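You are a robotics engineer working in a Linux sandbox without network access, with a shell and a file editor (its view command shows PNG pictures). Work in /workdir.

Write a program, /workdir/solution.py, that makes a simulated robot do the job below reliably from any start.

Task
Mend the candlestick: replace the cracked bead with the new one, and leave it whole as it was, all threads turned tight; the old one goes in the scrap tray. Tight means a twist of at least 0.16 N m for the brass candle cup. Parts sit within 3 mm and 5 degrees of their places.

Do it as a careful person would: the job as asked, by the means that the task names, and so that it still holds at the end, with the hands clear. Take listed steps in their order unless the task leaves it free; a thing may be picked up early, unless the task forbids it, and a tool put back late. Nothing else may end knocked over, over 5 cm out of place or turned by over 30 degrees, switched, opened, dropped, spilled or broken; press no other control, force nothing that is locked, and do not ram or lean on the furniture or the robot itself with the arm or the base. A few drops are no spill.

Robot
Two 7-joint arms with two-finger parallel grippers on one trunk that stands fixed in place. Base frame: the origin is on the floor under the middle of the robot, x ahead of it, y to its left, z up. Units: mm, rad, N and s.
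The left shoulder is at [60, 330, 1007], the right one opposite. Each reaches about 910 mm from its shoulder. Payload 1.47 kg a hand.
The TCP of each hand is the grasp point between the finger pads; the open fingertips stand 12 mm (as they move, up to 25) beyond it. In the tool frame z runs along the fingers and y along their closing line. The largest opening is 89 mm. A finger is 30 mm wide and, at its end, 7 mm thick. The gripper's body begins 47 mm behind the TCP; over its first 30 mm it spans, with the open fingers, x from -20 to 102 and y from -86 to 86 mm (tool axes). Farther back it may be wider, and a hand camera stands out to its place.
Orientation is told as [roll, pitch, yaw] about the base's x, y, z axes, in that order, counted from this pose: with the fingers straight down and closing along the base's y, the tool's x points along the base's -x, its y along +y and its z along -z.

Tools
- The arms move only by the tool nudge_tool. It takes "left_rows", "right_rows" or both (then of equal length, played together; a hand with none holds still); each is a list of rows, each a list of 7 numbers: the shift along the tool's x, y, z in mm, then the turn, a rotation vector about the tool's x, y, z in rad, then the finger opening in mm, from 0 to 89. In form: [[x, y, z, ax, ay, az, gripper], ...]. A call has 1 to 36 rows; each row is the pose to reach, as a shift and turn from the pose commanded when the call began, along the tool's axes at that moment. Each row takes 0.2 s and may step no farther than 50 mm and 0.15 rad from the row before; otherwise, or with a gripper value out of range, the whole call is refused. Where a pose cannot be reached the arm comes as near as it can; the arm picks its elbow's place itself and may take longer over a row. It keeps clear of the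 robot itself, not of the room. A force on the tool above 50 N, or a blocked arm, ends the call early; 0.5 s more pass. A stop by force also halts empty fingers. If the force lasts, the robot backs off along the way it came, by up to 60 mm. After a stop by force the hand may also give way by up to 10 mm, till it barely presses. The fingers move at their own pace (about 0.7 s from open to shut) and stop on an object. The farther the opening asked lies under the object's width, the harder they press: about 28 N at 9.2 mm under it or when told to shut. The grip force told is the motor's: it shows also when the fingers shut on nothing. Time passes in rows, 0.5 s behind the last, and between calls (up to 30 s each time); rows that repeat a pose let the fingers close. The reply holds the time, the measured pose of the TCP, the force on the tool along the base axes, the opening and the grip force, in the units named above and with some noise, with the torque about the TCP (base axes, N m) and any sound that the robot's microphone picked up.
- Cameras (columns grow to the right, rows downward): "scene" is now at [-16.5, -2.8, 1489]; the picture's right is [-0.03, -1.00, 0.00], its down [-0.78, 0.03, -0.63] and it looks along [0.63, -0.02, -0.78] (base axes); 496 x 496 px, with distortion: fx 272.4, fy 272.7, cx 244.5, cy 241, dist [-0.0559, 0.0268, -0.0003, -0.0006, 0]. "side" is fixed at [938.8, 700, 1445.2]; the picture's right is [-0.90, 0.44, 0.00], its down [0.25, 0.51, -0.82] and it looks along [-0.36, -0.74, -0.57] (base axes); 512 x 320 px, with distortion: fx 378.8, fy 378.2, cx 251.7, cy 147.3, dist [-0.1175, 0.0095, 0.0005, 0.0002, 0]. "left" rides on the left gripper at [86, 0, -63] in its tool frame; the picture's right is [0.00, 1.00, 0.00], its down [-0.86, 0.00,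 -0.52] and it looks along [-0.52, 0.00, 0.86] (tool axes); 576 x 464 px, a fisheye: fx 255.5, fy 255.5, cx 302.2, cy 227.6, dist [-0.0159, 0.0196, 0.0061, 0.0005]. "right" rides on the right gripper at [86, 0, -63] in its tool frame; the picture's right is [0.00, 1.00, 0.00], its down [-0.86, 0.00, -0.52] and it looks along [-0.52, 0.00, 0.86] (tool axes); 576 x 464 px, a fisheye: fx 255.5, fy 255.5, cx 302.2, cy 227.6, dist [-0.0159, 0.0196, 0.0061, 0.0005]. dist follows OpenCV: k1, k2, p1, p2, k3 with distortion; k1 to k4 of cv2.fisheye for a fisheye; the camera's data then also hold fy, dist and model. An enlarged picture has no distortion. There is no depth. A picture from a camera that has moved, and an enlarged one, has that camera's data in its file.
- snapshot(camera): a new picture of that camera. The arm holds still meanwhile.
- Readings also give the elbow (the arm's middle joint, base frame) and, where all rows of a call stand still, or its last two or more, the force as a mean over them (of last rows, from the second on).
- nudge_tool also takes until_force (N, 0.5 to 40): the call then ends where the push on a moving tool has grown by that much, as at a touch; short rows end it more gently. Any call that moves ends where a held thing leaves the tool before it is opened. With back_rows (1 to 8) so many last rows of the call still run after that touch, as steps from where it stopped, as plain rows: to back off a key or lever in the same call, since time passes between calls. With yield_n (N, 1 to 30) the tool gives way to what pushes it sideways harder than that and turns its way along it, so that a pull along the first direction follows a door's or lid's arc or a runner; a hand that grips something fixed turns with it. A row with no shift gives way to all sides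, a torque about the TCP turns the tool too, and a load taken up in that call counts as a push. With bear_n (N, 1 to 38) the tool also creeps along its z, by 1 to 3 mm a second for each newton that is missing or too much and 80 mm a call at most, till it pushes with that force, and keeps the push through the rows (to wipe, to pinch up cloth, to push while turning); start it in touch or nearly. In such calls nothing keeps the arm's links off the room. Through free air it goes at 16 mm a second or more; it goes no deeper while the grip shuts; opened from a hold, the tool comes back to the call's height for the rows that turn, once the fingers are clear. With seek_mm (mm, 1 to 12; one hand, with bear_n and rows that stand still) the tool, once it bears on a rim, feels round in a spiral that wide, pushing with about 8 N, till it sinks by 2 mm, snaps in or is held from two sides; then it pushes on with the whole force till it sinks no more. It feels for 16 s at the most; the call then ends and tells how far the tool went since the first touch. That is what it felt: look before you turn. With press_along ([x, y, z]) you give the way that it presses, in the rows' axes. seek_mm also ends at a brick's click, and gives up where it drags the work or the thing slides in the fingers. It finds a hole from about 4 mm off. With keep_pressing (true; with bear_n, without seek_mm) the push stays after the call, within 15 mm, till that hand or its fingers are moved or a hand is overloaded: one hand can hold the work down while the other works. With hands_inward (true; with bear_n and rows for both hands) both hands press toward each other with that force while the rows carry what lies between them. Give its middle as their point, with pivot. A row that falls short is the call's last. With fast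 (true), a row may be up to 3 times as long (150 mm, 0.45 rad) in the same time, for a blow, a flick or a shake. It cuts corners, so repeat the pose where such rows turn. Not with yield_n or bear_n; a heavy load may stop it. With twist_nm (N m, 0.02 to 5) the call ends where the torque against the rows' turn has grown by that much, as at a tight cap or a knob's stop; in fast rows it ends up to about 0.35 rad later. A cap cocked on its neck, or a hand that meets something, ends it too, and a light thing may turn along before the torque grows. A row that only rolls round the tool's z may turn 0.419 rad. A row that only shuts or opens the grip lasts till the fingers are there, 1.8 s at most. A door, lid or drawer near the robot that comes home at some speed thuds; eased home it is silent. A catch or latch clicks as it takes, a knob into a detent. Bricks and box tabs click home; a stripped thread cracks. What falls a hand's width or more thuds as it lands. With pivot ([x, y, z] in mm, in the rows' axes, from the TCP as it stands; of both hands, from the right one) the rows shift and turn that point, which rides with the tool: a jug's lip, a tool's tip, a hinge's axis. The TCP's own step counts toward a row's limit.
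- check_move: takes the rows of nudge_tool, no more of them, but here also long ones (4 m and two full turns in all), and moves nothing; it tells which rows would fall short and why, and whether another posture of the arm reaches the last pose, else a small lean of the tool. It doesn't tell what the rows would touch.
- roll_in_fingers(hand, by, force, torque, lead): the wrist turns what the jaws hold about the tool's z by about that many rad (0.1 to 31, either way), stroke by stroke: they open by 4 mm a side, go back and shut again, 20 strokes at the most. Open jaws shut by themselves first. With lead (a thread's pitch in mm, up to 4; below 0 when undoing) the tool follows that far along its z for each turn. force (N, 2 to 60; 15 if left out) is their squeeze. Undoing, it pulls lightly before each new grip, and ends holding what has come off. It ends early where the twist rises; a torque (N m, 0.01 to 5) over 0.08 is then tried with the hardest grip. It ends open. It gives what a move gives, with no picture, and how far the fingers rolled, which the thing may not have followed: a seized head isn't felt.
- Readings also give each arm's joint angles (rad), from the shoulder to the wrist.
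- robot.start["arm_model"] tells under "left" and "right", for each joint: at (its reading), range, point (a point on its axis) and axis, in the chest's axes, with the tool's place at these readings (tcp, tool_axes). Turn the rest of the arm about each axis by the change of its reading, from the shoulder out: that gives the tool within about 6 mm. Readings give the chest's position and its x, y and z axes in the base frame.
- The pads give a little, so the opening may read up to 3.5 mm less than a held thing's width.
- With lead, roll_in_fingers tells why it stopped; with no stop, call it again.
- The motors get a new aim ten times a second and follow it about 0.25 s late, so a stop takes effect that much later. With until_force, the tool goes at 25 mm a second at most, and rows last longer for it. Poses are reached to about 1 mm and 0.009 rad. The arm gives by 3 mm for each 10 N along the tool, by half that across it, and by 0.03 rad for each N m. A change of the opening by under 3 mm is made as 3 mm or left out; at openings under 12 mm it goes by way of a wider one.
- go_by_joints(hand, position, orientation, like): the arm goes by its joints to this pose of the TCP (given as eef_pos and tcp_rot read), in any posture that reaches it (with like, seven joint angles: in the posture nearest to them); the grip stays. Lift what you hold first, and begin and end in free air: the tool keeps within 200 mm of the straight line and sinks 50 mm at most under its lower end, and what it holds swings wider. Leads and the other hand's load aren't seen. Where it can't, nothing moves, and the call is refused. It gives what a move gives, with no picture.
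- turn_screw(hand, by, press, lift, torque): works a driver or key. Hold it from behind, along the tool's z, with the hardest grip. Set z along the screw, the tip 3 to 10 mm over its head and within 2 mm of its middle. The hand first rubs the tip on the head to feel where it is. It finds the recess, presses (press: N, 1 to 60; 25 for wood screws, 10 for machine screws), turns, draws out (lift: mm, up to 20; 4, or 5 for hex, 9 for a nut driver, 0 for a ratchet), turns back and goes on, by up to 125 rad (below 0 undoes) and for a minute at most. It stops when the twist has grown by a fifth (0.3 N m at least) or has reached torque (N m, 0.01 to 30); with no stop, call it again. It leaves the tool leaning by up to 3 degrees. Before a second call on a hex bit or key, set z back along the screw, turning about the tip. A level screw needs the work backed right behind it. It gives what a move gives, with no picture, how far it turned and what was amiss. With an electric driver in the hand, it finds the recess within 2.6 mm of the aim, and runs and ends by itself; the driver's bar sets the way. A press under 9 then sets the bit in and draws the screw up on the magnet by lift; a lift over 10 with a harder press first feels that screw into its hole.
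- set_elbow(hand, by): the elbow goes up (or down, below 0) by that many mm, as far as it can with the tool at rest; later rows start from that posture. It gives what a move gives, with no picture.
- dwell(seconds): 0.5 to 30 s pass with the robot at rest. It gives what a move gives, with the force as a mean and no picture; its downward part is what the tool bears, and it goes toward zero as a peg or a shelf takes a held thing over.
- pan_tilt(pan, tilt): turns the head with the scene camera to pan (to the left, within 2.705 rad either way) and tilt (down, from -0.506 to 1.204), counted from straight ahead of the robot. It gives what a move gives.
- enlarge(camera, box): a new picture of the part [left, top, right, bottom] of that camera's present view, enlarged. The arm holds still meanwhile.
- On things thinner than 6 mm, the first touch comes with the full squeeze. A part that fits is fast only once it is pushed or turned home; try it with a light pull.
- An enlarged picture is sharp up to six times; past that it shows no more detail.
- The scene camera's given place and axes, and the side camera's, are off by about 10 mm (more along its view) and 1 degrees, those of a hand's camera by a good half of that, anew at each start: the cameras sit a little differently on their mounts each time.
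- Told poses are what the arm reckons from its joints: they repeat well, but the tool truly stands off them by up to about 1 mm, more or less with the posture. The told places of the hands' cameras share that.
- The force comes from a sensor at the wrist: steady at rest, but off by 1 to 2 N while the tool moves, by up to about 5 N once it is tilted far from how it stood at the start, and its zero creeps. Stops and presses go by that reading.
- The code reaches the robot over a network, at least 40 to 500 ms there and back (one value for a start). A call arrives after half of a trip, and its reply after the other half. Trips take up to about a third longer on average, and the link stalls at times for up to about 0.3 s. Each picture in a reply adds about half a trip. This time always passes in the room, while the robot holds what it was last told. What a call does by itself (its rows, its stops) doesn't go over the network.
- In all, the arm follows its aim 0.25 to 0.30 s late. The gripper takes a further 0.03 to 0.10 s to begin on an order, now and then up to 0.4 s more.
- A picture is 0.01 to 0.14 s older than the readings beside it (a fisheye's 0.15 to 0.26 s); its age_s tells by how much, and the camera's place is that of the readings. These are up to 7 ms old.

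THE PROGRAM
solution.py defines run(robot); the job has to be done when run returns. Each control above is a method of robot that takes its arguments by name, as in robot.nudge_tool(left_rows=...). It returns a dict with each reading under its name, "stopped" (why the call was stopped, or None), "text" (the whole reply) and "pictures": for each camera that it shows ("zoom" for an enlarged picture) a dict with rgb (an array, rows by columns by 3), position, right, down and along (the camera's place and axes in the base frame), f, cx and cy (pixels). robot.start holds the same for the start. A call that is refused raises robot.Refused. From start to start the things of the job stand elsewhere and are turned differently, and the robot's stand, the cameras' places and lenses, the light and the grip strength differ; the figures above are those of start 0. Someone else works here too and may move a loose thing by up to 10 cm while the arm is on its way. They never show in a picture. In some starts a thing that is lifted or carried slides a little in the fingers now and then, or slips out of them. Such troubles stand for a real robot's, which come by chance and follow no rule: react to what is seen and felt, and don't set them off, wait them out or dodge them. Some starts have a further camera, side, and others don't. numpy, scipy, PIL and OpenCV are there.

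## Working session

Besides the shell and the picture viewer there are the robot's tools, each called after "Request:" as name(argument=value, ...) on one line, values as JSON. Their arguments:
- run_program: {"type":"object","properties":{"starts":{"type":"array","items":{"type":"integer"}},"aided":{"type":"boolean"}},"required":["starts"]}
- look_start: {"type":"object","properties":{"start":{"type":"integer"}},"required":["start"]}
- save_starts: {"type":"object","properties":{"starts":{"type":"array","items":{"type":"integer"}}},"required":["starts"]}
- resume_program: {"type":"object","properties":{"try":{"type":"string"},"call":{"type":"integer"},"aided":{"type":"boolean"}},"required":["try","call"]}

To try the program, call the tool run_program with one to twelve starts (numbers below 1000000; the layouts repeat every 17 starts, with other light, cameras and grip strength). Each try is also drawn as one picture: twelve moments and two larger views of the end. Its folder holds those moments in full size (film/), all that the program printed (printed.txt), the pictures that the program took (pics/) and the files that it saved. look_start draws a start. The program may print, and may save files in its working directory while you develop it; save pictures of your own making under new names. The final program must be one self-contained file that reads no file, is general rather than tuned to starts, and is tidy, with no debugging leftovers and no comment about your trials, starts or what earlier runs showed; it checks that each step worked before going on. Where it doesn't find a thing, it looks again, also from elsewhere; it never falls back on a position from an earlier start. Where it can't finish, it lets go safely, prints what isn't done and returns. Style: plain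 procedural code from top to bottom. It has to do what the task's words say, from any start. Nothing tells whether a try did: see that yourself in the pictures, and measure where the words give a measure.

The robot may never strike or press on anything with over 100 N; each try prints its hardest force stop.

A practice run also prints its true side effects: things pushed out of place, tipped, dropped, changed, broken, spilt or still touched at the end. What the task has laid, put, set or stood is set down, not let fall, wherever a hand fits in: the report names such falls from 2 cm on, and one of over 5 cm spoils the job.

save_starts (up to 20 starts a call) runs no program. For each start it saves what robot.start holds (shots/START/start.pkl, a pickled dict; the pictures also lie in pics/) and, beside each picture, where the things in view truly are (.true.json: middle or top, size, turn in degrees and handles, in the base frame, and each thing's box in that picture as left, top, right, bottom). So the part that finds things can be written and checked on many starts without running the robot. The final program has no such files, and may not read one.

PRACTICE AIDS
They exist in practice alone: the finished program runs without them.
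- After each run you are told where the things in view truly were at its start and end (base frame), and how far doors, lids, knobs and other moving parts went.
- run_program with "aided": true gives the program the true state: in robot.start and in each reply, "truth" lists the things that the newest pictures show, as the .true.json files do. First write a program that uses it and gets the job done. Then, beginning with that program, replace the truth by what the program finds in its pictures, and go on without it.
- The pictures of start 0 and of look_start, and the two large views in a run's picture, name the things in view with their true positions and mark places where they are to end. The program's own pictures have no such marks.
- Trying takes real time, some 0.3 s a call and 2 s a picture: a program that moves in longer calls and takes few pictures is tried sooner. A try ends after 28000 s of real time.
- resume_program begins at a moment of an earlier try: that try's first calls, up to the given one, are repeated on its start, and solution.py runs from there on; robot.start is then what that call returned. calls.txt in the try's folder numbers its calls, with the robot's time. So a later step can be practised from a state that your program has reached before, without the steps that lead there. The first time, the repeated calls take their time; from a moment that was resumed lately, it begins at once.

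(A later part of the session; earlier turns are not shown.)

View /workdir/v/scene0.png

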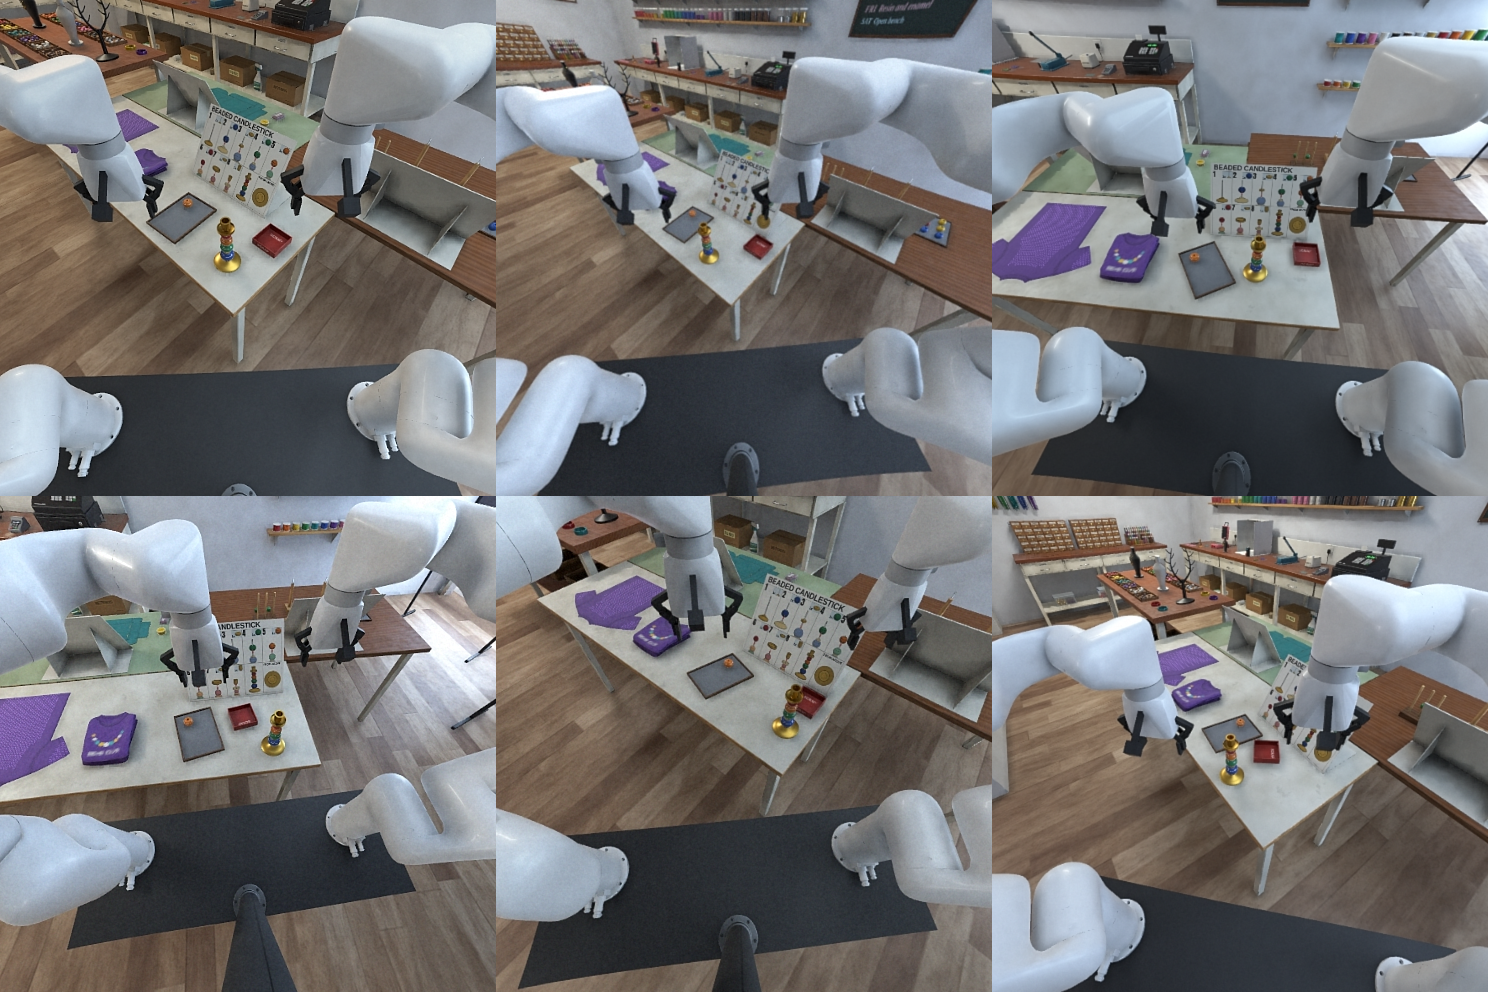

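View /workdir/v/scene1.png

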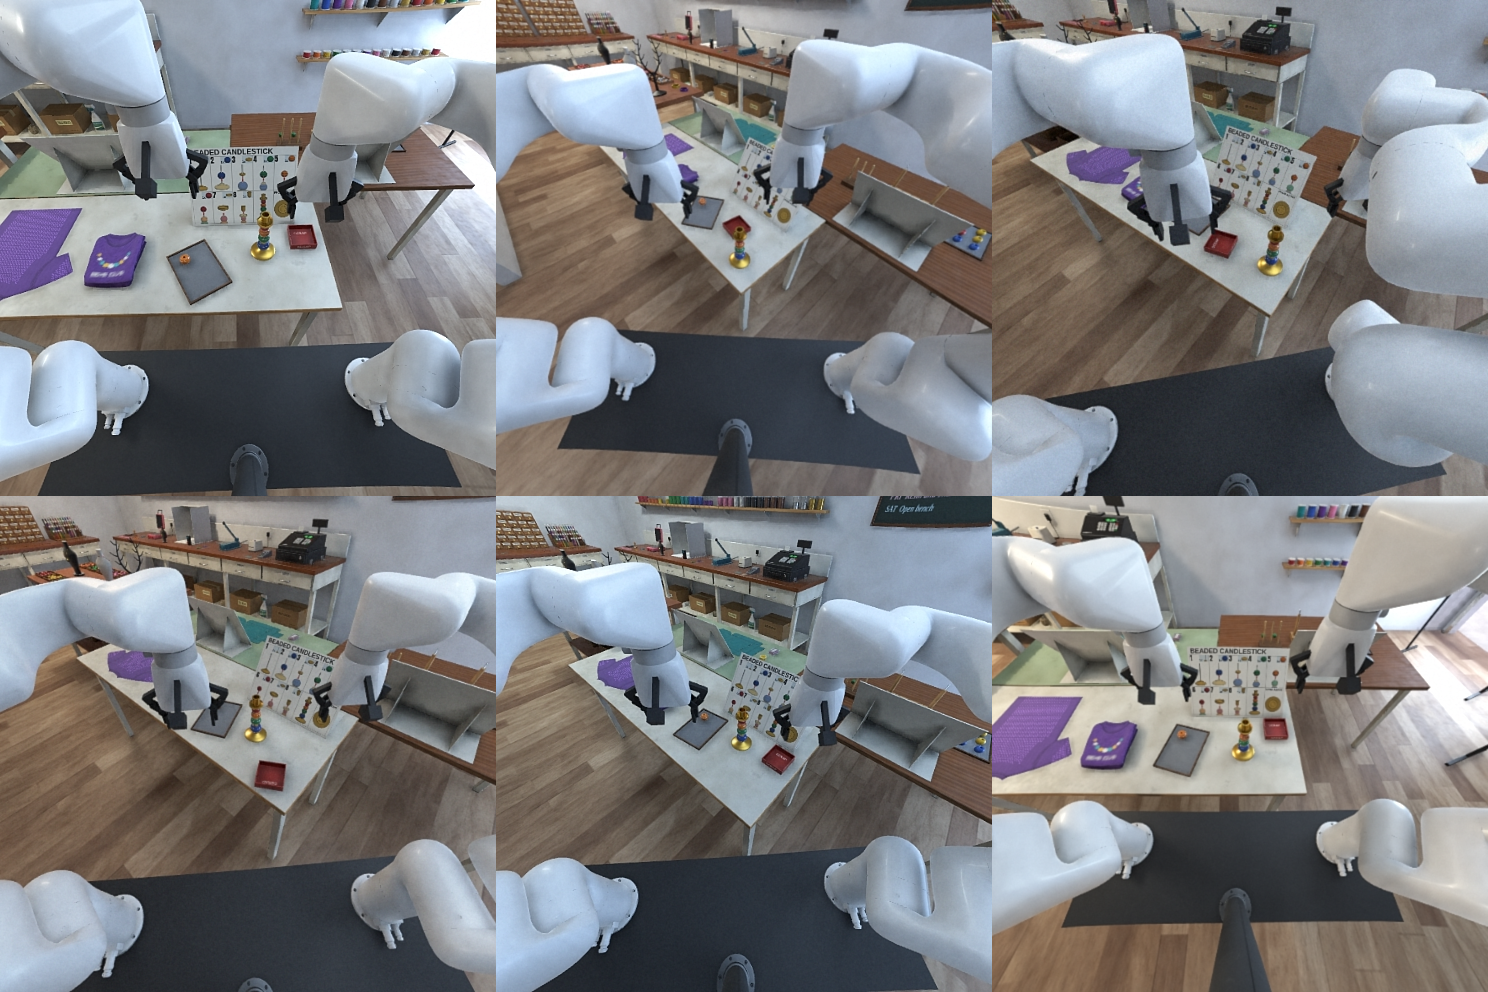

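View /workdir/v/scene2.png

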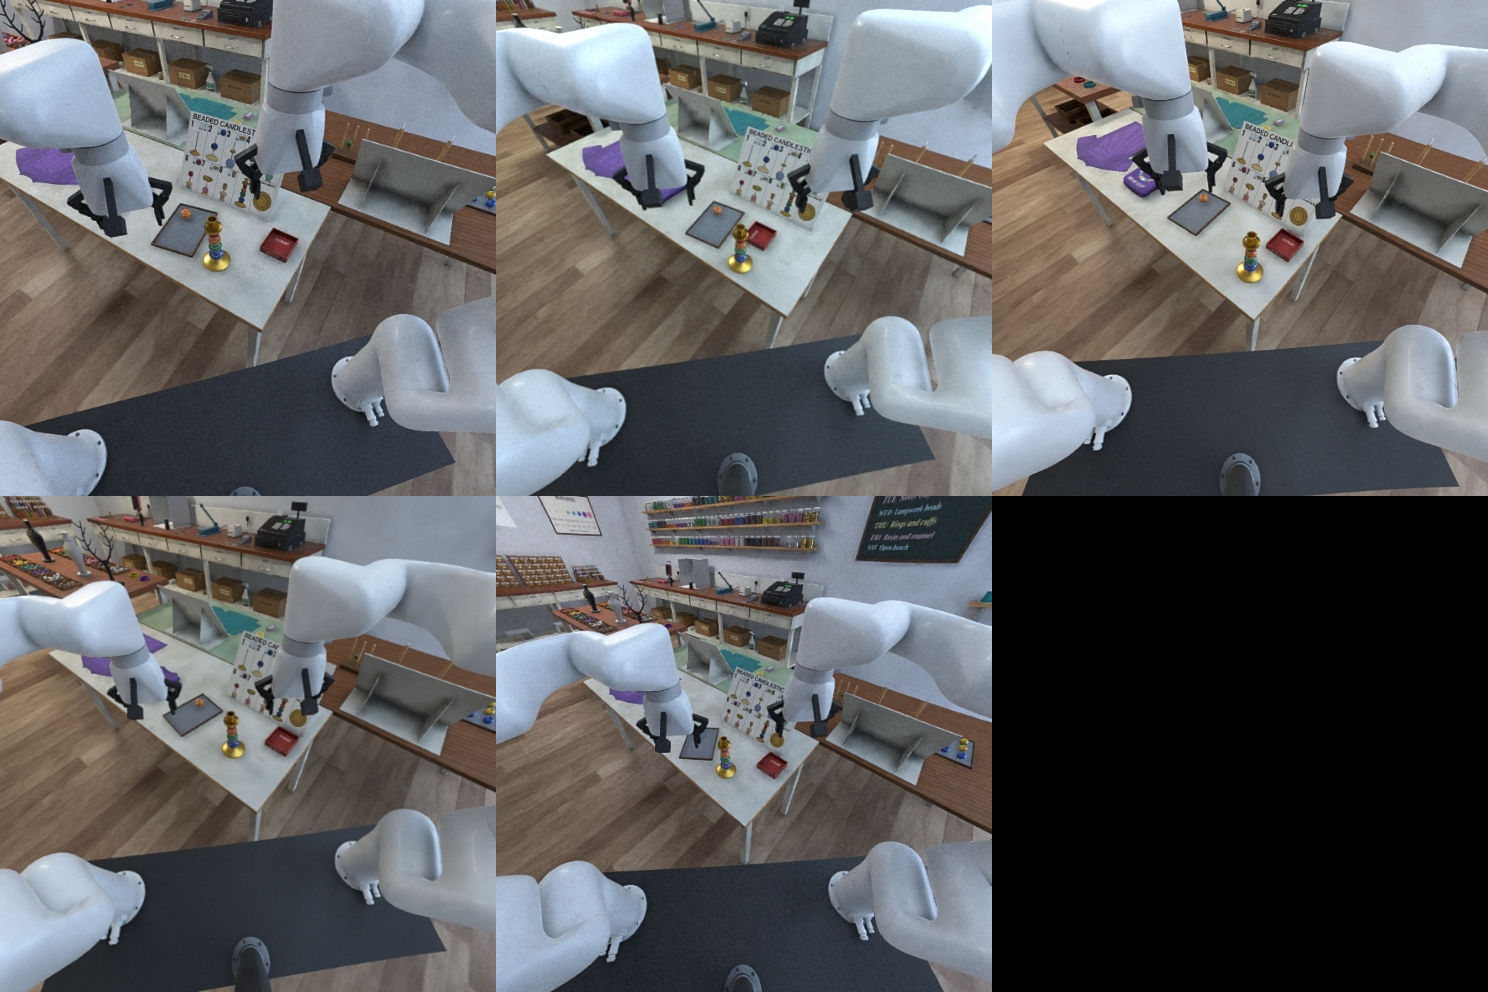

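```bash
cd /workdir; cat > solution.py <<'E'
import numpy as np
def run(robot):
    for cam, box in [("scene",[190,95,310,215]),("scene",[190,205,265,280]),("side",[250,120,340,210]),("side",[0,90,210,305]),("side",[180,225,270,300]),("scene",[240,210,300,270]),("right",[270,285,410,445]),("left",[110,170,230,290])]:
        r=robot.enlarge(camera=cam,box=box)
        p=r["pictures"]["zoom"]
        print(cam,{a:(b if a!='rgb' else b.shape) for a,b in p.items()})
    print(r["text"]); print(r.keys())
    print([a for a in dir(robot)])
E
```

```text
(no output)
```

Request:
run_program(starts=[0], aided=true)

```text
start 0: the program ran to its end; ended at 2 s after 8 calls; force stops 0; side effects: none; picture: runs/002_start0/film.png
truly, at the start (base frame, mm): candlestick foot middle [513.0, 20.0, 825.0], turned 160.0 degrees; blue glass bead middle [513.0, 20.0, 783.0], turned 160.0 degrees; brass spacer middle [513.0, 20.0, 804.0], turned 160.0 degrees; green glass bead middle [513.0, 20.0, 824.0], turned 160.0 degrees; new bead middle [784.0, 175.0, 759.0], turned -131.0 degrees; red glass bead middle [513.0, 20.0, 882.0], turned 160.0 degrees; brass drip pan middle [513.0, 20.0, 902.0], turned 160.0 degrees; brass candle cup middle [513.0, 20.0, 920.0], turned 160.0 degrees; cracked bead middle [513.0, 20.0, 854.0], turned 160.0 degrees; scrap tray top [590.0, -138.0, 744.0], turned -135.0 degrees
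truly, at the end (base frame, mm): candlestick foot middle [513.0, 20.0, 825.0], turned 160.0 degrees; blue glass bead middle [513.0, 20.0, 783.0], turned 160.0 degrees; brass spacer middle [513.0, 20.0, 804.0], turned 160.0 degrees; green glass bead middle [513.0, 20.0, 824.0], turned 160.0 degrees; new bead middle [784.0, 175.0, 759.0], turned -131.0 degrees; red glass bead middle [513.0, 20.0, 882.0], turned 160.0 degrees; brass drip pan middle [513.0, 20.0, 902.0], turned 160.0 degrees; brass candle cup middle [513.0, 20.0, 920.0], turned 160.0 degrees; cracked bead middle [513.0, 20.0, 854.0], turned 160.0 degrees; scrap tray top [590.0, -138.0, 744.0], turned -135.0 degrees
cy': 601.1, 'age_s': 0.047, 'rgb': (496, 496, 3)}
scene {'position': array([ -16.5,   -2.8, 1489. ]), 'right': array([-0.0327, -0.9995,  0.    ]), 'down': array([-0.7771,  0.0254, -0.6289]), 'along': array([ 0.6285, -0.0206, -0.7775]), 'f': 1796.0, 'cx': 360.5, 'cy': 238.1, 'age_s': 0.05, 'rgb': (496, 496, 3)}
side {'position': array([ 938.8,  700. , 1445.2]), 'right': array([-0.8983,  0.4394,  0.    ]), 'down': array([ 0.2502,  0.5115, -0.8221]), 'along': array([-0.3612, -0.7384, -0.5694]), 'f': 1334.0, 'cx': 102.0, 'cy': 96.8, 'age_s': 0.035, 'rgb': (320, 512, 3)}
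side {'position': array([ 938.8,  700. , 1445.2]), 'right': array([-0.8983,  0.4394,  0.    ]), 'down': array([ 0.2502,  0.5115, -0.8221]), 'along': array([-0.3612, -0.7384, -0.5694]), 'f': 520.9, 'cx': 421.7, 'cy': 84.0, 'age_s': 0.052, 'rgb': (320, 512, 3)}
side {'position': array([ 938.8,  700. , 1445.2]), 'right': array([-0.8983,  0.4394,  0.    ]), 'down': array([ 0.2502,  0.5115, -0.8221]), 'along': array([-0.3612, -0.7384, -0.5694]), 'f': 1546.0, 'cx': 367.6, 'cy': -319.3, 'age_s': 0.035, 'rgb': (320, 512, 3)}
scene {'position': array([ -16.5,   -2.8, 1489. ]), 'right': array([-0.0327, -0.9995,  0.    ]), 'down': array([-0.7771,  0.0254, -0.6289]), 'along': array([ 0.6285, -0.0206, -0.7775]), 'f': 2245.0, 'cx': 36.8, 'cy': 255.9, 'age_s': 0.036, 'rgb': (496, 496, 3)}
right {'position': array([ 266.3, -168.5, 1205.2]), 'right': array([-1.7e-03,  1.0e+00, -3.0e-04]), 'down': array([0.8555, 0.0017, 0.5179]), 'along': array([ 5.179e-01,  6.000e-04, -8.555e-01]), 'f': 571.9, 'cx': 161.0, 'cy': -131.6, 'age_s': 0.22, 'rgb': (576, 576, 3)}
left {'position': array([ 322.7,  219.7, 1149.1]), 'right': array([-0.0017,  1.    ,  0.0012]), 'down': array([8.547e-01, 8.000e-04, 5.191e-01]), 'along': array([ 0.5191,  0.002 , -0.8547]), 'f': 856.9, 'cx': 824.7, 'cy': 277.2, 'age_s': 0.219, 'rgb': (576, 576, 3)}
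3.35 times; it has an f, cx and cy of its own
dict_keys(['stopped', 'text', '3.35 times; it has an f, cx and cy of its own', 'truth', 'pictures'])
['Refused', '__class__', '__delattr__', '__dict__', '__dir__', '__doc__', '__eq__', '__firstlineno__', '__format__', '__ge__', '__getattr__', '__getattribute__', '__getstate__', '__gt__', '__hash__', '__init__', '__init_subclass__', '__le__', '__lt__', '__module__', '__ne__', '__new__', '__reduce__', '__reduce_ex__', '__repr__', '__setattr__', '__sizeof__', '__static_attributes__', '__str__', '__subclasshook__', '__weakref__', '_answer', '_n', 'start']
```

```bash
cd /workdir; ls -R runs/002_start0; cat runs/002_start0/calls.txt; python3 -c "
from PIL import Image
import glob
fs=sorted(glob.glob('runs/002_start0/pics/*zoom*.png'))
im=Image.new('RGB',(576*3,576*3))
for i,f in enumerate(fs): im.paste(Image.open(f),(576*(i%3),576*(i//3)))
im.save('v/a.png')"
```

```text
runs/002_start0:
calls.txt
film
film.png
pics
printed.txt
solution.py

runs/002_start0/film:
00_0s.png
01_0s.png
02_0s.png
03_0s.png
04_0s.png
05_0s.png
06_2s.png
07_2s.png
08_2s.png
09_2s.png
10_2s.png
11_2s.png

runs/002_start0/pics:
000_left.json
000_left.png
000_right.json
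000_right.png
000_scene.json
000_scene.png
000_side.json
000_side.png
001_zoom.json
001_zoom.png
002_zoom.json
002_zoom.png
003_zoom.json
003_zoom.png
004_zoom.json
004_zoom.png
005_zoom.json
005_zoom.png
006_zoom.json
006_zoom.png
007_zoom.json
007_zoom.png
008_zoom.json
008_zoom.png
1 0.2 s enlarge
2 0.4 s enlarge
3 0.7 s enlarge
4 0.9 s enlarge
5 1.2 s enlarge
6 1.4 s enlarge
7 1.7 s enlarge
8 2.0 s enlarge
```

View /workdir/v/a.png

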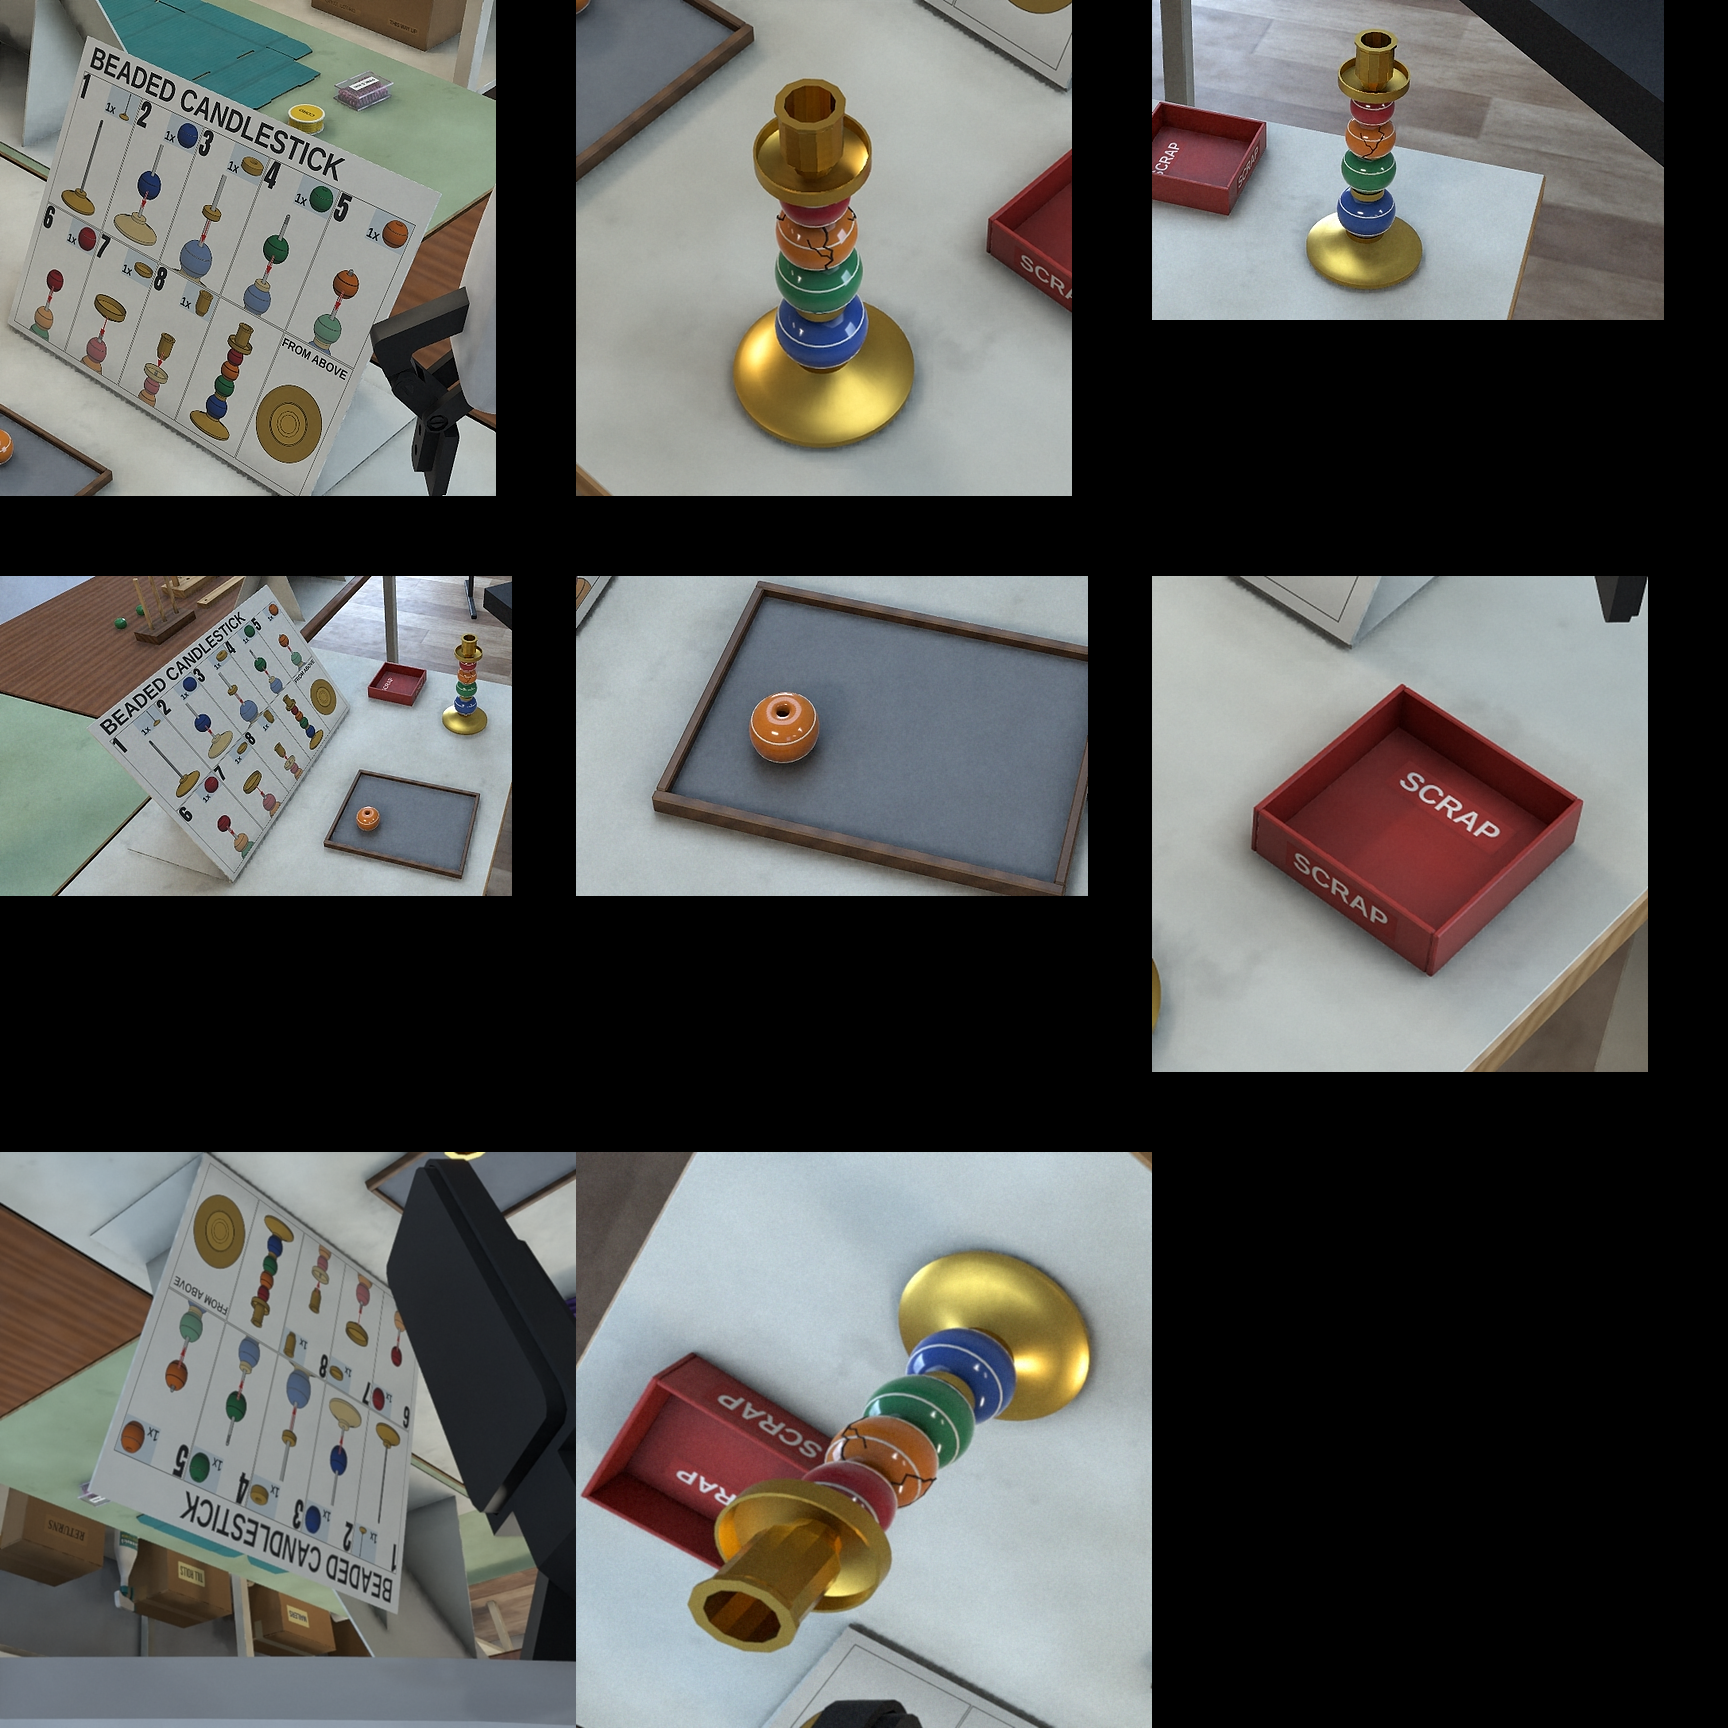

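```bash
cd /workdir; cat > xlib.py <<'E'
import numpy as np, pickle, time
from scipy.spatial.transform import Rotation as Rot
R0=np.diag([-1.,1,-1])
S={}
LOG=[]
def down(yaw,tilt=0.):
    return Rot.from_euler('z',yaw).as_matrix()@R0@Rot.from_euler('y',tilt).as_matrix()
def note(r):
    for k,v in r.items():
        if k.startswith(('left_','right_')): S[k]=v
    return r
def pose(h):
    return np.array(S[h+'_eef_pos'],float), Rot.from_euler('xyz',S[h+'_tcp_rot']).as_matrix()@R0
def show(tag,h,r):
    print(tag,'t',r.get('time_s'),r.get(h+'_eef_pos'),r.get(h+'_tcp_rot'),'F',r.get(h+'_force'),'T',r.get(h+'_wrist_torque'),'w',r.get(h+'_width'),'g',r.get(h+'_grip_force'),'q',r.get(h+'_joint angles'),'STOP' if r['stopped'] else '',r['stopped'] or '', list(r.get('pictures',{})))
    ex=[l for l in r['text'].split('\n') if not l.startswith(('left_','right_','time_s','chest','head pan'))]
    if ex: print('    ',ex)
def move(robot,h,p,R,w,step=30,astep=0.12,tag='move',hold=0,**kw):
    p0,Rc=pose(h)
    d=Rc.T@(np.array(p,float)-p0); a=Rot.from_matrix(Rc.T@R).as_rotvec()
    n=int(max(1,np.ceil(np.linalg.norm(d)/step),np.ceil(np.linalg.norm(a)/astep)))
    rows=[[*map(float,d*i/n),*map(float,a*i/n),float(w)] for i in range(1,n+1)]
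    rows+=[rows[-1]]*hold
    r=note(robot.nudge_tool(**{h+'_rows':rows},**kw)); show(tag,h,r); return r
def rel(robot,h,rows,tag='rel',**kw):
    r=note(robot.nudge_tool(**{h+'_rows':[[float(x) for x in q] for q in rows]},**kw)); show(tag,h,r); return r
def project(c,P):
    d=np.atleast_2d(P)-c['position']; x,y,z=d@c['right'],d@c['down'],d@c['along']
    if c.get('model')=='fisheye':
        r=np.hypot(x,y)+1e-9; t=np.arctan2(r,z); k=c['dist']; s=t*(1+k[0]*t**2+k[1]*t**4+k[2]*t**6+k[3]*t**8)/r
        u,v=x*s,y*s
    else:
        u,v=x/z,y/z
        if 'dist' in c:
            k=c['dist']; r2=u*u+v*v; s=1+k[0]*r2+k[1]*r2**2+k[4]*r2**3
            u,v=u*s+2*k[2]*u*v+k[3]*(r2+2*u*u), v*s+k[2]*(r2+2*v*v)+2*k[3]*u*v
    return np.stack([c['cx']+c['f']*u,c['cy']+c.get('fy',c['f'])*v],-1)
AL=np.array([-0.5179,0,0.8555]); DN=np.array([-0.8555,0,-0.5179])
def handcam(robot,h):
    c={k:v for k,v in robot.start['pictures'][h].items() if k!='rgb'}
    if 'CAM' in S: c=dict(S['CAM'][h])
    p,R=pose(h); c.update(position=p+R@[86,0,-63],right=R[:,1],down=R@DN,along=R@AL); return c
def zoom(robot,h,P,rad,tag=''):
    c=handcam(robot,h); u,v=project(c,P)[0]; s=max(48,c['f']*rad/np.linalg.norm(np.array(P)-c['position']))
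    box=[int(max(0,u-s)),int(max(0,v-s)),int(min(576,u+s)),int(min(464,v+s))]
    r=robot.enlarge(camera=h,box=box); z=r['pictures']['zoom']
    LOG.append(dict(tag=tag,hand=h,pic=z,S=dict(S),box=box,truth=r.get('truth'))); return z
def truth(r,name):
    for t in r.get('truth',[]):
        if t['name']==name: return t
def save():
    pickle.dump(LOG,open('log.pkl','wb'))
E
cat > e1.py <<'E'
def run(robot):
    note(robot.start)
    c=np.array(truth(robot.start,'brass candle cup')['centre']); top=c+[0,0,19]
    t=time.time()
    r=move(robot,'left',[330,400,1100],down(0),89); print(time.time()-t); print(r['text'])
    h='right'
    move(robot,h,top+[0,0,120],down(0),89)
    for yaw,dz in [(0,120),(0,40),(-0.8,40),(-1.6,40),(-2.4,40),(-3.1,40),(-3.1,100),(-1.6,100)]:
        t=time.time()
        move(robot,h,top+[0,0,dz],down(yaw),89); t1=time.time()
        zoom(robot,h,top-[0,0,60],110,'wide'); print(t1-t,time.time()-t1)
        zoom(robot,h,top-[0,0,20],40,'cup')
    for w in (89,60,40,20,0):
        r=rel(robot,h,[[0,0,0,0,0,0,w]],'fingers')
        p,R=pose(h); zoom(robot,h,p+R@[0,0,10],w/2+25,'fingers')
    r=robot.check_move(right_rows=[[0,0,-50,0,0,0,89],[0,0,-50,0,0,-2.5,89],[600,600,0,0,0,0,89]]); print(r)
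    save()
E
cat xlib.py e1.py > solution.py
```

```text
(no output)
```

Request:
run_program(starts=[0], aided=true)

```text
start 0: the program ran to its end; ended at 31 s after 37 calls; force stops 0; side effects: none; picture: runs/003_start0/film.png
truly, at the start (base frame, mm): candlestick foot middle [513.0, 20.0, 825.0], turned 160.0 degrees; blue glass bead middle [513.0, 20.0, 783.0], turned 160.0 degrees; brass spacer middle [513.0, 20.0, 804.0], turned 160.0 degrees; green glass bead middle [513.0, 20.0, 824.0], turned 160.0 degrees; new bead middle [784.0, 175.0, 759.0], turned -131.0 degrees; red glass bead middle [513.0, 20.0, 882.0], turned 160.0 degrees; brass drip pan middle [513.0, 20.0, 902.0], turned 160.0 degrees; brass candle cup middle [513.0, 20.0, 920.0], turned 160.0 degrees; cracked bead middle [513.0, 20.0, 854.0], turned 160.0 degrees; scrap tray top [590.0, -138.0, 744.0], turned -135.0 degrees
truly, at the end (base frame, mm): candlestick foot middle [513.0, 20.0, 825.0], turned 160.0 degrees; blue glass bead middle [513.0, 20.0, 783.0], turned 160.0 degrees; brass spacer middle [513.0, 20.0, 804.0], turned 160.0 degrees; green glass bead middle [513.0, 20.0, 824.0], turned 160.0 degrees; new bead middle [784.0, 175.0, 759.0], turned -131.0 degrees; red glass bead middle [513.0, 20.0, 882.0], turned 160.0 degrees; brass drip pan middle [513.0, 20.0, 902.0], turned 160.0 degrees; brass candle cup middle [513.0, 20.0, 920.0], turned 160.0 degrees; cracked bead middle [513.0, 20.0, 854.0], turned 160.0 degrees; scrap tray top [590.0, -138.0, 744.0], turned -135.0 degrees; scrap tray middle [590.0, -138.0, 754.0], turned -135.0 degrees; repair tray middle [726.0, 193.0, 746.0], turned -131.0 degrees
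 F [-0.3, -0.3, 0.1] T [0.05, -0.05, 0.01] w 20.1 g 0.1 q [1.21, 0.417, -0.726, 1.393, 0.269, 1.431, -1.052]   []
     ["right joints allow a turn about the tool's z of: [4.538, -2.094]"]
fingers t 30.8 [513.7, 20.5, 1039.2] [0.005, -0.004, -1.599] F [-0.2, -0.4, 0.1] T [0.05, -0.04, 0.0] w 0.0 g 22.8 q [1.21, 0.417, -0.726, 1.393, 0.269, 1.431, -1.052]   []
     ["right joints allow a turn about the tool's z of: [4.538, -2.094]"]
{'stopped': None, 'text': 'right hand would fall short: row 3 (row 3: joint 7 at its end (1 is at the shoulder); short by 786.0 mm and 2.304 rad; no clear posture reaches the last pose from here)', 'right hand would fall short': 'row 3 (row 3: joint 7 at its end (1 is at the shoulder); short by 786.0 mm and 2.304 rad; no clear posture reaches the last pose from here)', 'truth': [{'name': 'candlestick foot', 'centre': [513.0, 20.0, 825.0], 'size': [92.0, 92.0, 171.0], 'yaw': 160.0, 'tilt': 0, 'foot_top_z': [740.0, 911.0]}, {'name': 'blue glass bead', 'centre': [513.0, 20.0, 783.0], 'size': [46.0, 44.0, 34.0], 'yaw': 160.0, 'tilt': 0, 'foot_top_z': [766.0, 800.0]}, {'name': 'brass spacer', 'centre': [513.0, 20.0, 804.0], 'size': [26.0, 25.0, 9.0], 'yaw': 160.0, 'tilt': 0, 'foot_top_z': [800.0, 809.0]}, {'name': 'green glass bead', 'centre': [513.0, 20.0, 824.0], 'size': [42.0, 40.0, 31.0], 'yaw': 160.0, 'tilt': 0, 'foot_top_z': [809.0, 840.0]}, {'name': 'new bead', 'centre': [784.0, 175.0, 759.0], 'size': [38.0, 36.0, 29.0], 'yaw': -131.0, 'tilt': 0, 'foot_top_z': [745.0, 774.0]}, {'name': 'red glass bead', 'centre': [513.0, 20.0, 882.0], 'size': [33.0, 31.0, 26.0], 'yaw': 160.0, 'tilt': 0, 'foot_top_z': [869.0, 895.0]}, {'name': 'brass drip pan', 'centre': [513.0, 20.0, 902.0], 'size': [52.0, 52.0, 15.0], 'yaw': 160.0, 'tilt': 0, 'foot_top_z': [895.0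, 910.0]}, {'name': 'brass candle cup', 'centre': [513.0, 20.0, 920.0], 'size': [29.0, 29.0, 38.0], 'yaw': 160.0, 'tilt': 0, 'foot_top_z': [901.0, 939.0]}, {'name': 'cracked bead', 'centre': [513.0, 20.0, 854.0], 'size': [38.0, 36.0, 29.0], 'yaw': 160.0, 'tilt': 0, 'foot_top_z': [840.0, 869.0]}, {'name': 'scrap tray', 'top': [590.0, -138.0, 744.0], 'size': [90.0, 90.0], 'yaw': -135.0}, {'name': 'scrap tray', 'centre': [590.0, -138.0, 754.0], 'size': [100.0, 100.0, 28.0], 'yaw': -135.0, 'tilt': 0, 'foot_top_z': [740.0, 768.0]}, {'name': 'repair tray', 'centre': [726.0, 193.0, 746.0], 'size': [160.0, 220.0, 12.0], 'yaw': -131.0, 'tilt': 0, 'foot_top_z': [740.0, 752.0]}], 'pictures': {}}
```

```bash
cd /workdir; ls runs/003_start0 runs/003_start0/pics | head -40; cat runs/003_start0/printed.txt | cut -c1-330; cat > sheet.py <<'E'
import sys,pickle,numpy as np
from PIL import Image,ImageDraw
def sheet(ims,out,cols=3,size=576,labels=None):
    rows=(len(ims)+cols-1)//cols
    S=Image.new('RGB',(size*cols,size*rows))
    for i,a in enumerate(ims):
        im=Image.fromarray(a) if not isinstance(a,Image.Image) else a
        k=size/max(im.size); im=im.resize((int(im.size[0]*k),int(im.size[1]*k)),Image.LANCZOS)
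        if labels: ImageDraw.Draw(im).text((4,4),str(labels[i]),fill=(255,0,255))
        S.paste(im,(size*(i%cols),size*(i//cols)))
    S.save(out)
if __name__=='__main__':
    L=pickle.load(open(sys.argv[1]+'/log.pkl','rb'))
    idx=eval(sys.argv[2]) if len(sys.argv)>2 else range(len(L))
    cols=int(sys.argv[3]) if len(sys.argv)>3 else 3; size=int(sys.argv[4]) if len(sys.argv)>4 else 500
    sheet([L[i]['pic']['rgb'] for i in idx],'v/a.png',cols,size,[f"{i} {L[i]['tag']}" for i in idx])
E
python3 sheet.py runs/003_start0 "[0,1,2,3,6,7,10,11,16,17,18,20]" 4 400
```

```text
runs/003_start0:
calls.txt
film
film.png
log.pkl
pics
printed.txt
solution.py

runs/003_start0/pics:
000_left.json
000_left.png
000_right.json
000_right.png
000_scene.json
000_scene.png
000_side.json
000_side.png
005_zoom.json
005_zoom.png
006_zoom.json
006_zoom.png
008_zoom.json
008_zoom.png
009_zoom.json
009_zoom.png
011_zoom.json
011_zoom.png
012_zoom.json
012_zoom.png
015_zoom.json
015_zoom.png
016_zoom.json
016_zoom.png
018_zoom.json
018_zoom.png
020_zoom.json
020_zoom.png
022_zoom.json
022_zoom.png
move t 2.3 [329.7, 400.0, 1099.8] [0.0, -0.001, 0.002] F [0.0, -0.2, -0.1] T [0.03, 0.0, 0.0] w 88.8 g 0.1 q [0.958, -1.002, -0.634, 2.192, -0.541, 1.808, -2.7]   []
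     ["left joints allow a turn about the tool's z of: [1.222, -6.283]"]
1.3182344436645508
time_s: 2.3
left_eef_pos: [329.7, 400.0, 1099.8]
left_tcp_rot: [0.0, -0.001, 0.002]
left_force: [0.0, -0.2, -0.1]
left_wrist_torque: [0.03, 0.0, 0.0]
left_width: 88.8
left_grip_force: 0.1
left_joint angles: [0.958, -1.002, -0.634, 2.192, -0.541, 1.808, -2.7]
left_elbow: [-43.2, 530.8, 1200.9]
right_eef_pos: [352.9, -169.7, 1142.1]
right_tcp_rot: [-0.002, 0.0, 0.0]
right_force: [-0.1, 0.0, 0.1]
right_wrist_torque: [0.0, -0.01, 0.0]
right_width: 88.8
right_grip_force: 0.0
right_joint angles: [1.058, -0.497, -0.384, 1.962, -0.182, 1.646, -2.44]
right_elbow: [29.1, -423.9, 1288.0]
left joints allow a turn about the tool's z of: [1.222, -6.283]
chest position: [0.0, 0.0, 1007.0]
chest axes: [[1.0, 0.0001, 0.0], [-0.0001, 1.0, 0.0], [0.0, 0.0, 1.0]]
head pan, tilt: [-0.033, 0.89]
move t 4.8 [513.9, 20.0, 1059.7] [-0.004, 0.0, 0.0] F [-0.2, -0.2, 0.2] T [0.02, -0.04, -0.01] w 88.8 g 0.1 q [0.993, 0.374, -0.443, 1.325, 0.155, 1.478, -2.58]   []
     ["right joints allow a turn about the tool's z of: [6.109, -0.524]"]
move t 5.7 [512.0, 20.0, 1059.1] [0.007, 0.0, 0.0] F [-0.2, -0.1, 0.1] T [0.01, -0.03, 0.0] w 88.8 g 0.0 q [0.995, 0.361, -0.442, 1.346, 0.159, 1.464, -2.58]   []
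     ["right joints allow a turn about the tool's z of: [6.109, -0.524]"]
0.5363211631774902 1.0559077262878418
move t 7.7 [513.1, 20.1, 978.6] [-0.002, 0.0, 0.0] F [-0.1, 0.0, -0.3] T [0.0, -0.02, 0.0] w 88.8 g 0.1 q [1.044, 0.375, -0.471, 1.562, 0.176, 1.246, -2.597]   []
     ["right joints allow a turn about the tool's z of: [6.109, -0.524]"]
0.9475846290588379 0.8315927982330322
move t 10.3 [512.8, 19.9, 978.7] [0.0, -0.002, -0.803] F [-0.4, 0.0, 0.1] T [0.0, -0.07, -0.01] w 88.8 g 0.1 q [1.105, 0.387, -0.546, 1.562, 0.206, 1.25, -1.813]   []
     ["right joints allow a turn about the tool's z of: [5.236, -1.222]"]
1.2191758155822754 0.8357594013214111
move t 12.9 [512.8, 20.3, 979.2] [-0.001, -0.003, -1.595] F [0.0, 0.1, 0.2] T [-0.03, -0.01, 0.0] w 88.8 g 0.0 q [1.197, 0.417, -0.67, 1.553, 0.264, 1.267, -1.058]   []
     ["right joints allow a turn about the tool's z of: [4.538, -2.094]"]
1.569124698638916 0.8739368915557861
move t 15.7 [513.2, 20.0, 979.2] [-0.002, 0.004, -2.403] F [-0.1, -0.4, -0.1] T [0.05, -0.01, 0.0] w 88.8 g 0.2 q [1.323, 0.461, -0.843, 1.559, 0.358, 1.278, -0.309]   []
     ["right joints allow a turn about the tool's z of: [3.665, -2.967]"]
1.3532013893127441 0.8537461757659912
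move t 18.3 [513.8, 19.8, 979.1] [-0.002, -0.002, -3.102] F [0.2, -0.4, -0.1] T [0.06, 0.02, 0.0] w 88.8 g 0.0 q [1.396, 0.515, -0.962, 1.546, 0.435, 1.307, 0.342]   []
     ["right joints allow a turn about the tool's z of: [2.967, -3.665]"]
1.190168857574463 0.8186249732971191
move t 19.9 [512.0, 19.6, 1038.9] [-0.004, -0.002, -3.1] F [-0.2, -0.2, -0.2] T [0.03, -0.02, 0.0] w 88.8 g 0.1 q [1.36, 0.483, -0.956, 1.396, 0.396, 1.461, 0.374]   []
     ["right joints allow a turn about the tool's z of: [2.967, -3.665]"]
0.7897357940673828 0.7628614902496338
move t 23.8 [513.8, 20.4, 1039.1] [0.004, -0.004, -1.597] F [-0.3, -0.4, 0.1] T [0.06, -0.05, 0.0] w 88.8 g 0.0 q [1.21, 0.417, -0.726, 1.393, 0.269, 1.431, -1.054]   []
     ["right joints allow a turn about the tool's z of: [4.538, -2.094]"]
2.0337929725646973 0.9741172790527344
fingers t 25.2 [513.7, 20.5, 1039.2] [0.005, -0.004, -1.599] F [-0.2, -0.4, 0.1] T [0.06, -0.03, 0.0] w 88.8 g 0.1 q [1.21, 0.419, -0.726, 1.393, 0.269, 1.431, -1.052]   []
     ["right joints allow a turn about the tool's z of: [4.538, -2.094]"]
fingers t 26.6 [513.7, 20.5, 1039.2] [0.005, -0.004, -1.599] F [-0.3, -0.3, 0.1] T [0.04, -0.04, 0.0] w 60.0 g 0.0 q [1.21, 0.417, -0.726, 1.393, 0.269, 1.431, -1.052]   []
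     ["right joints allow a turn about the tool's z of: [4.538, -2.094]"]
fingers t 28.0 [513.7, 20.5, 1039.2] [0.005, -0.004, -1.599] F [-0.2, -0.4, 0.0] T [0.07, -0.03, 0.0] w 39.9 g 0.0 q [1.21, 0.417, -0.726, 1.393, 0.269, 1.431, -1.052]   []
     ["right joints allow a turn about the tool's z of: [4.538, -2.094]"]
fingers t 29.4 [513.7, 20.5, 1039.2] [0.005, -0.004, -1.599] F [-0.3, -0.3, 0.1] T [0.05, -0.05, 0.01] w 20.1 g 0.1 q [1.21, 0.417, -0.726, 1.393, 0.269, 1.431, -1.052]   []
     ["right joints allow a turn about the tool's z of: [4.538, -2.094]"]
fingers t 30.8 [513.7, 20.5, 1039.2] [0.005, -0.004, -1.599] F [-0.2, -0.4, 0.1] T [0.05, -0.04, 0.0] w 0.0 g 22.8 q [1.21, 0.417, -0.726, 1.393, 0.269, 1.431, -1.052]   []
     ["right joints allow a turn about the tool's z of: [4.538, -2.094]"]
{'stopped': None, 'text': 'right hand would fall short: row 3 (row 3: joint 7 at its end (1 is at the shoulder); short by 786.0 mm and 2.304 rad; no clear posture reaches the last pose from here)', 'right hand would fall short': 'row 3 (row 3: joint 7 at its end (1 is at the shoulder); short by 786.0 mm and 2.304 rad; no clear p
```

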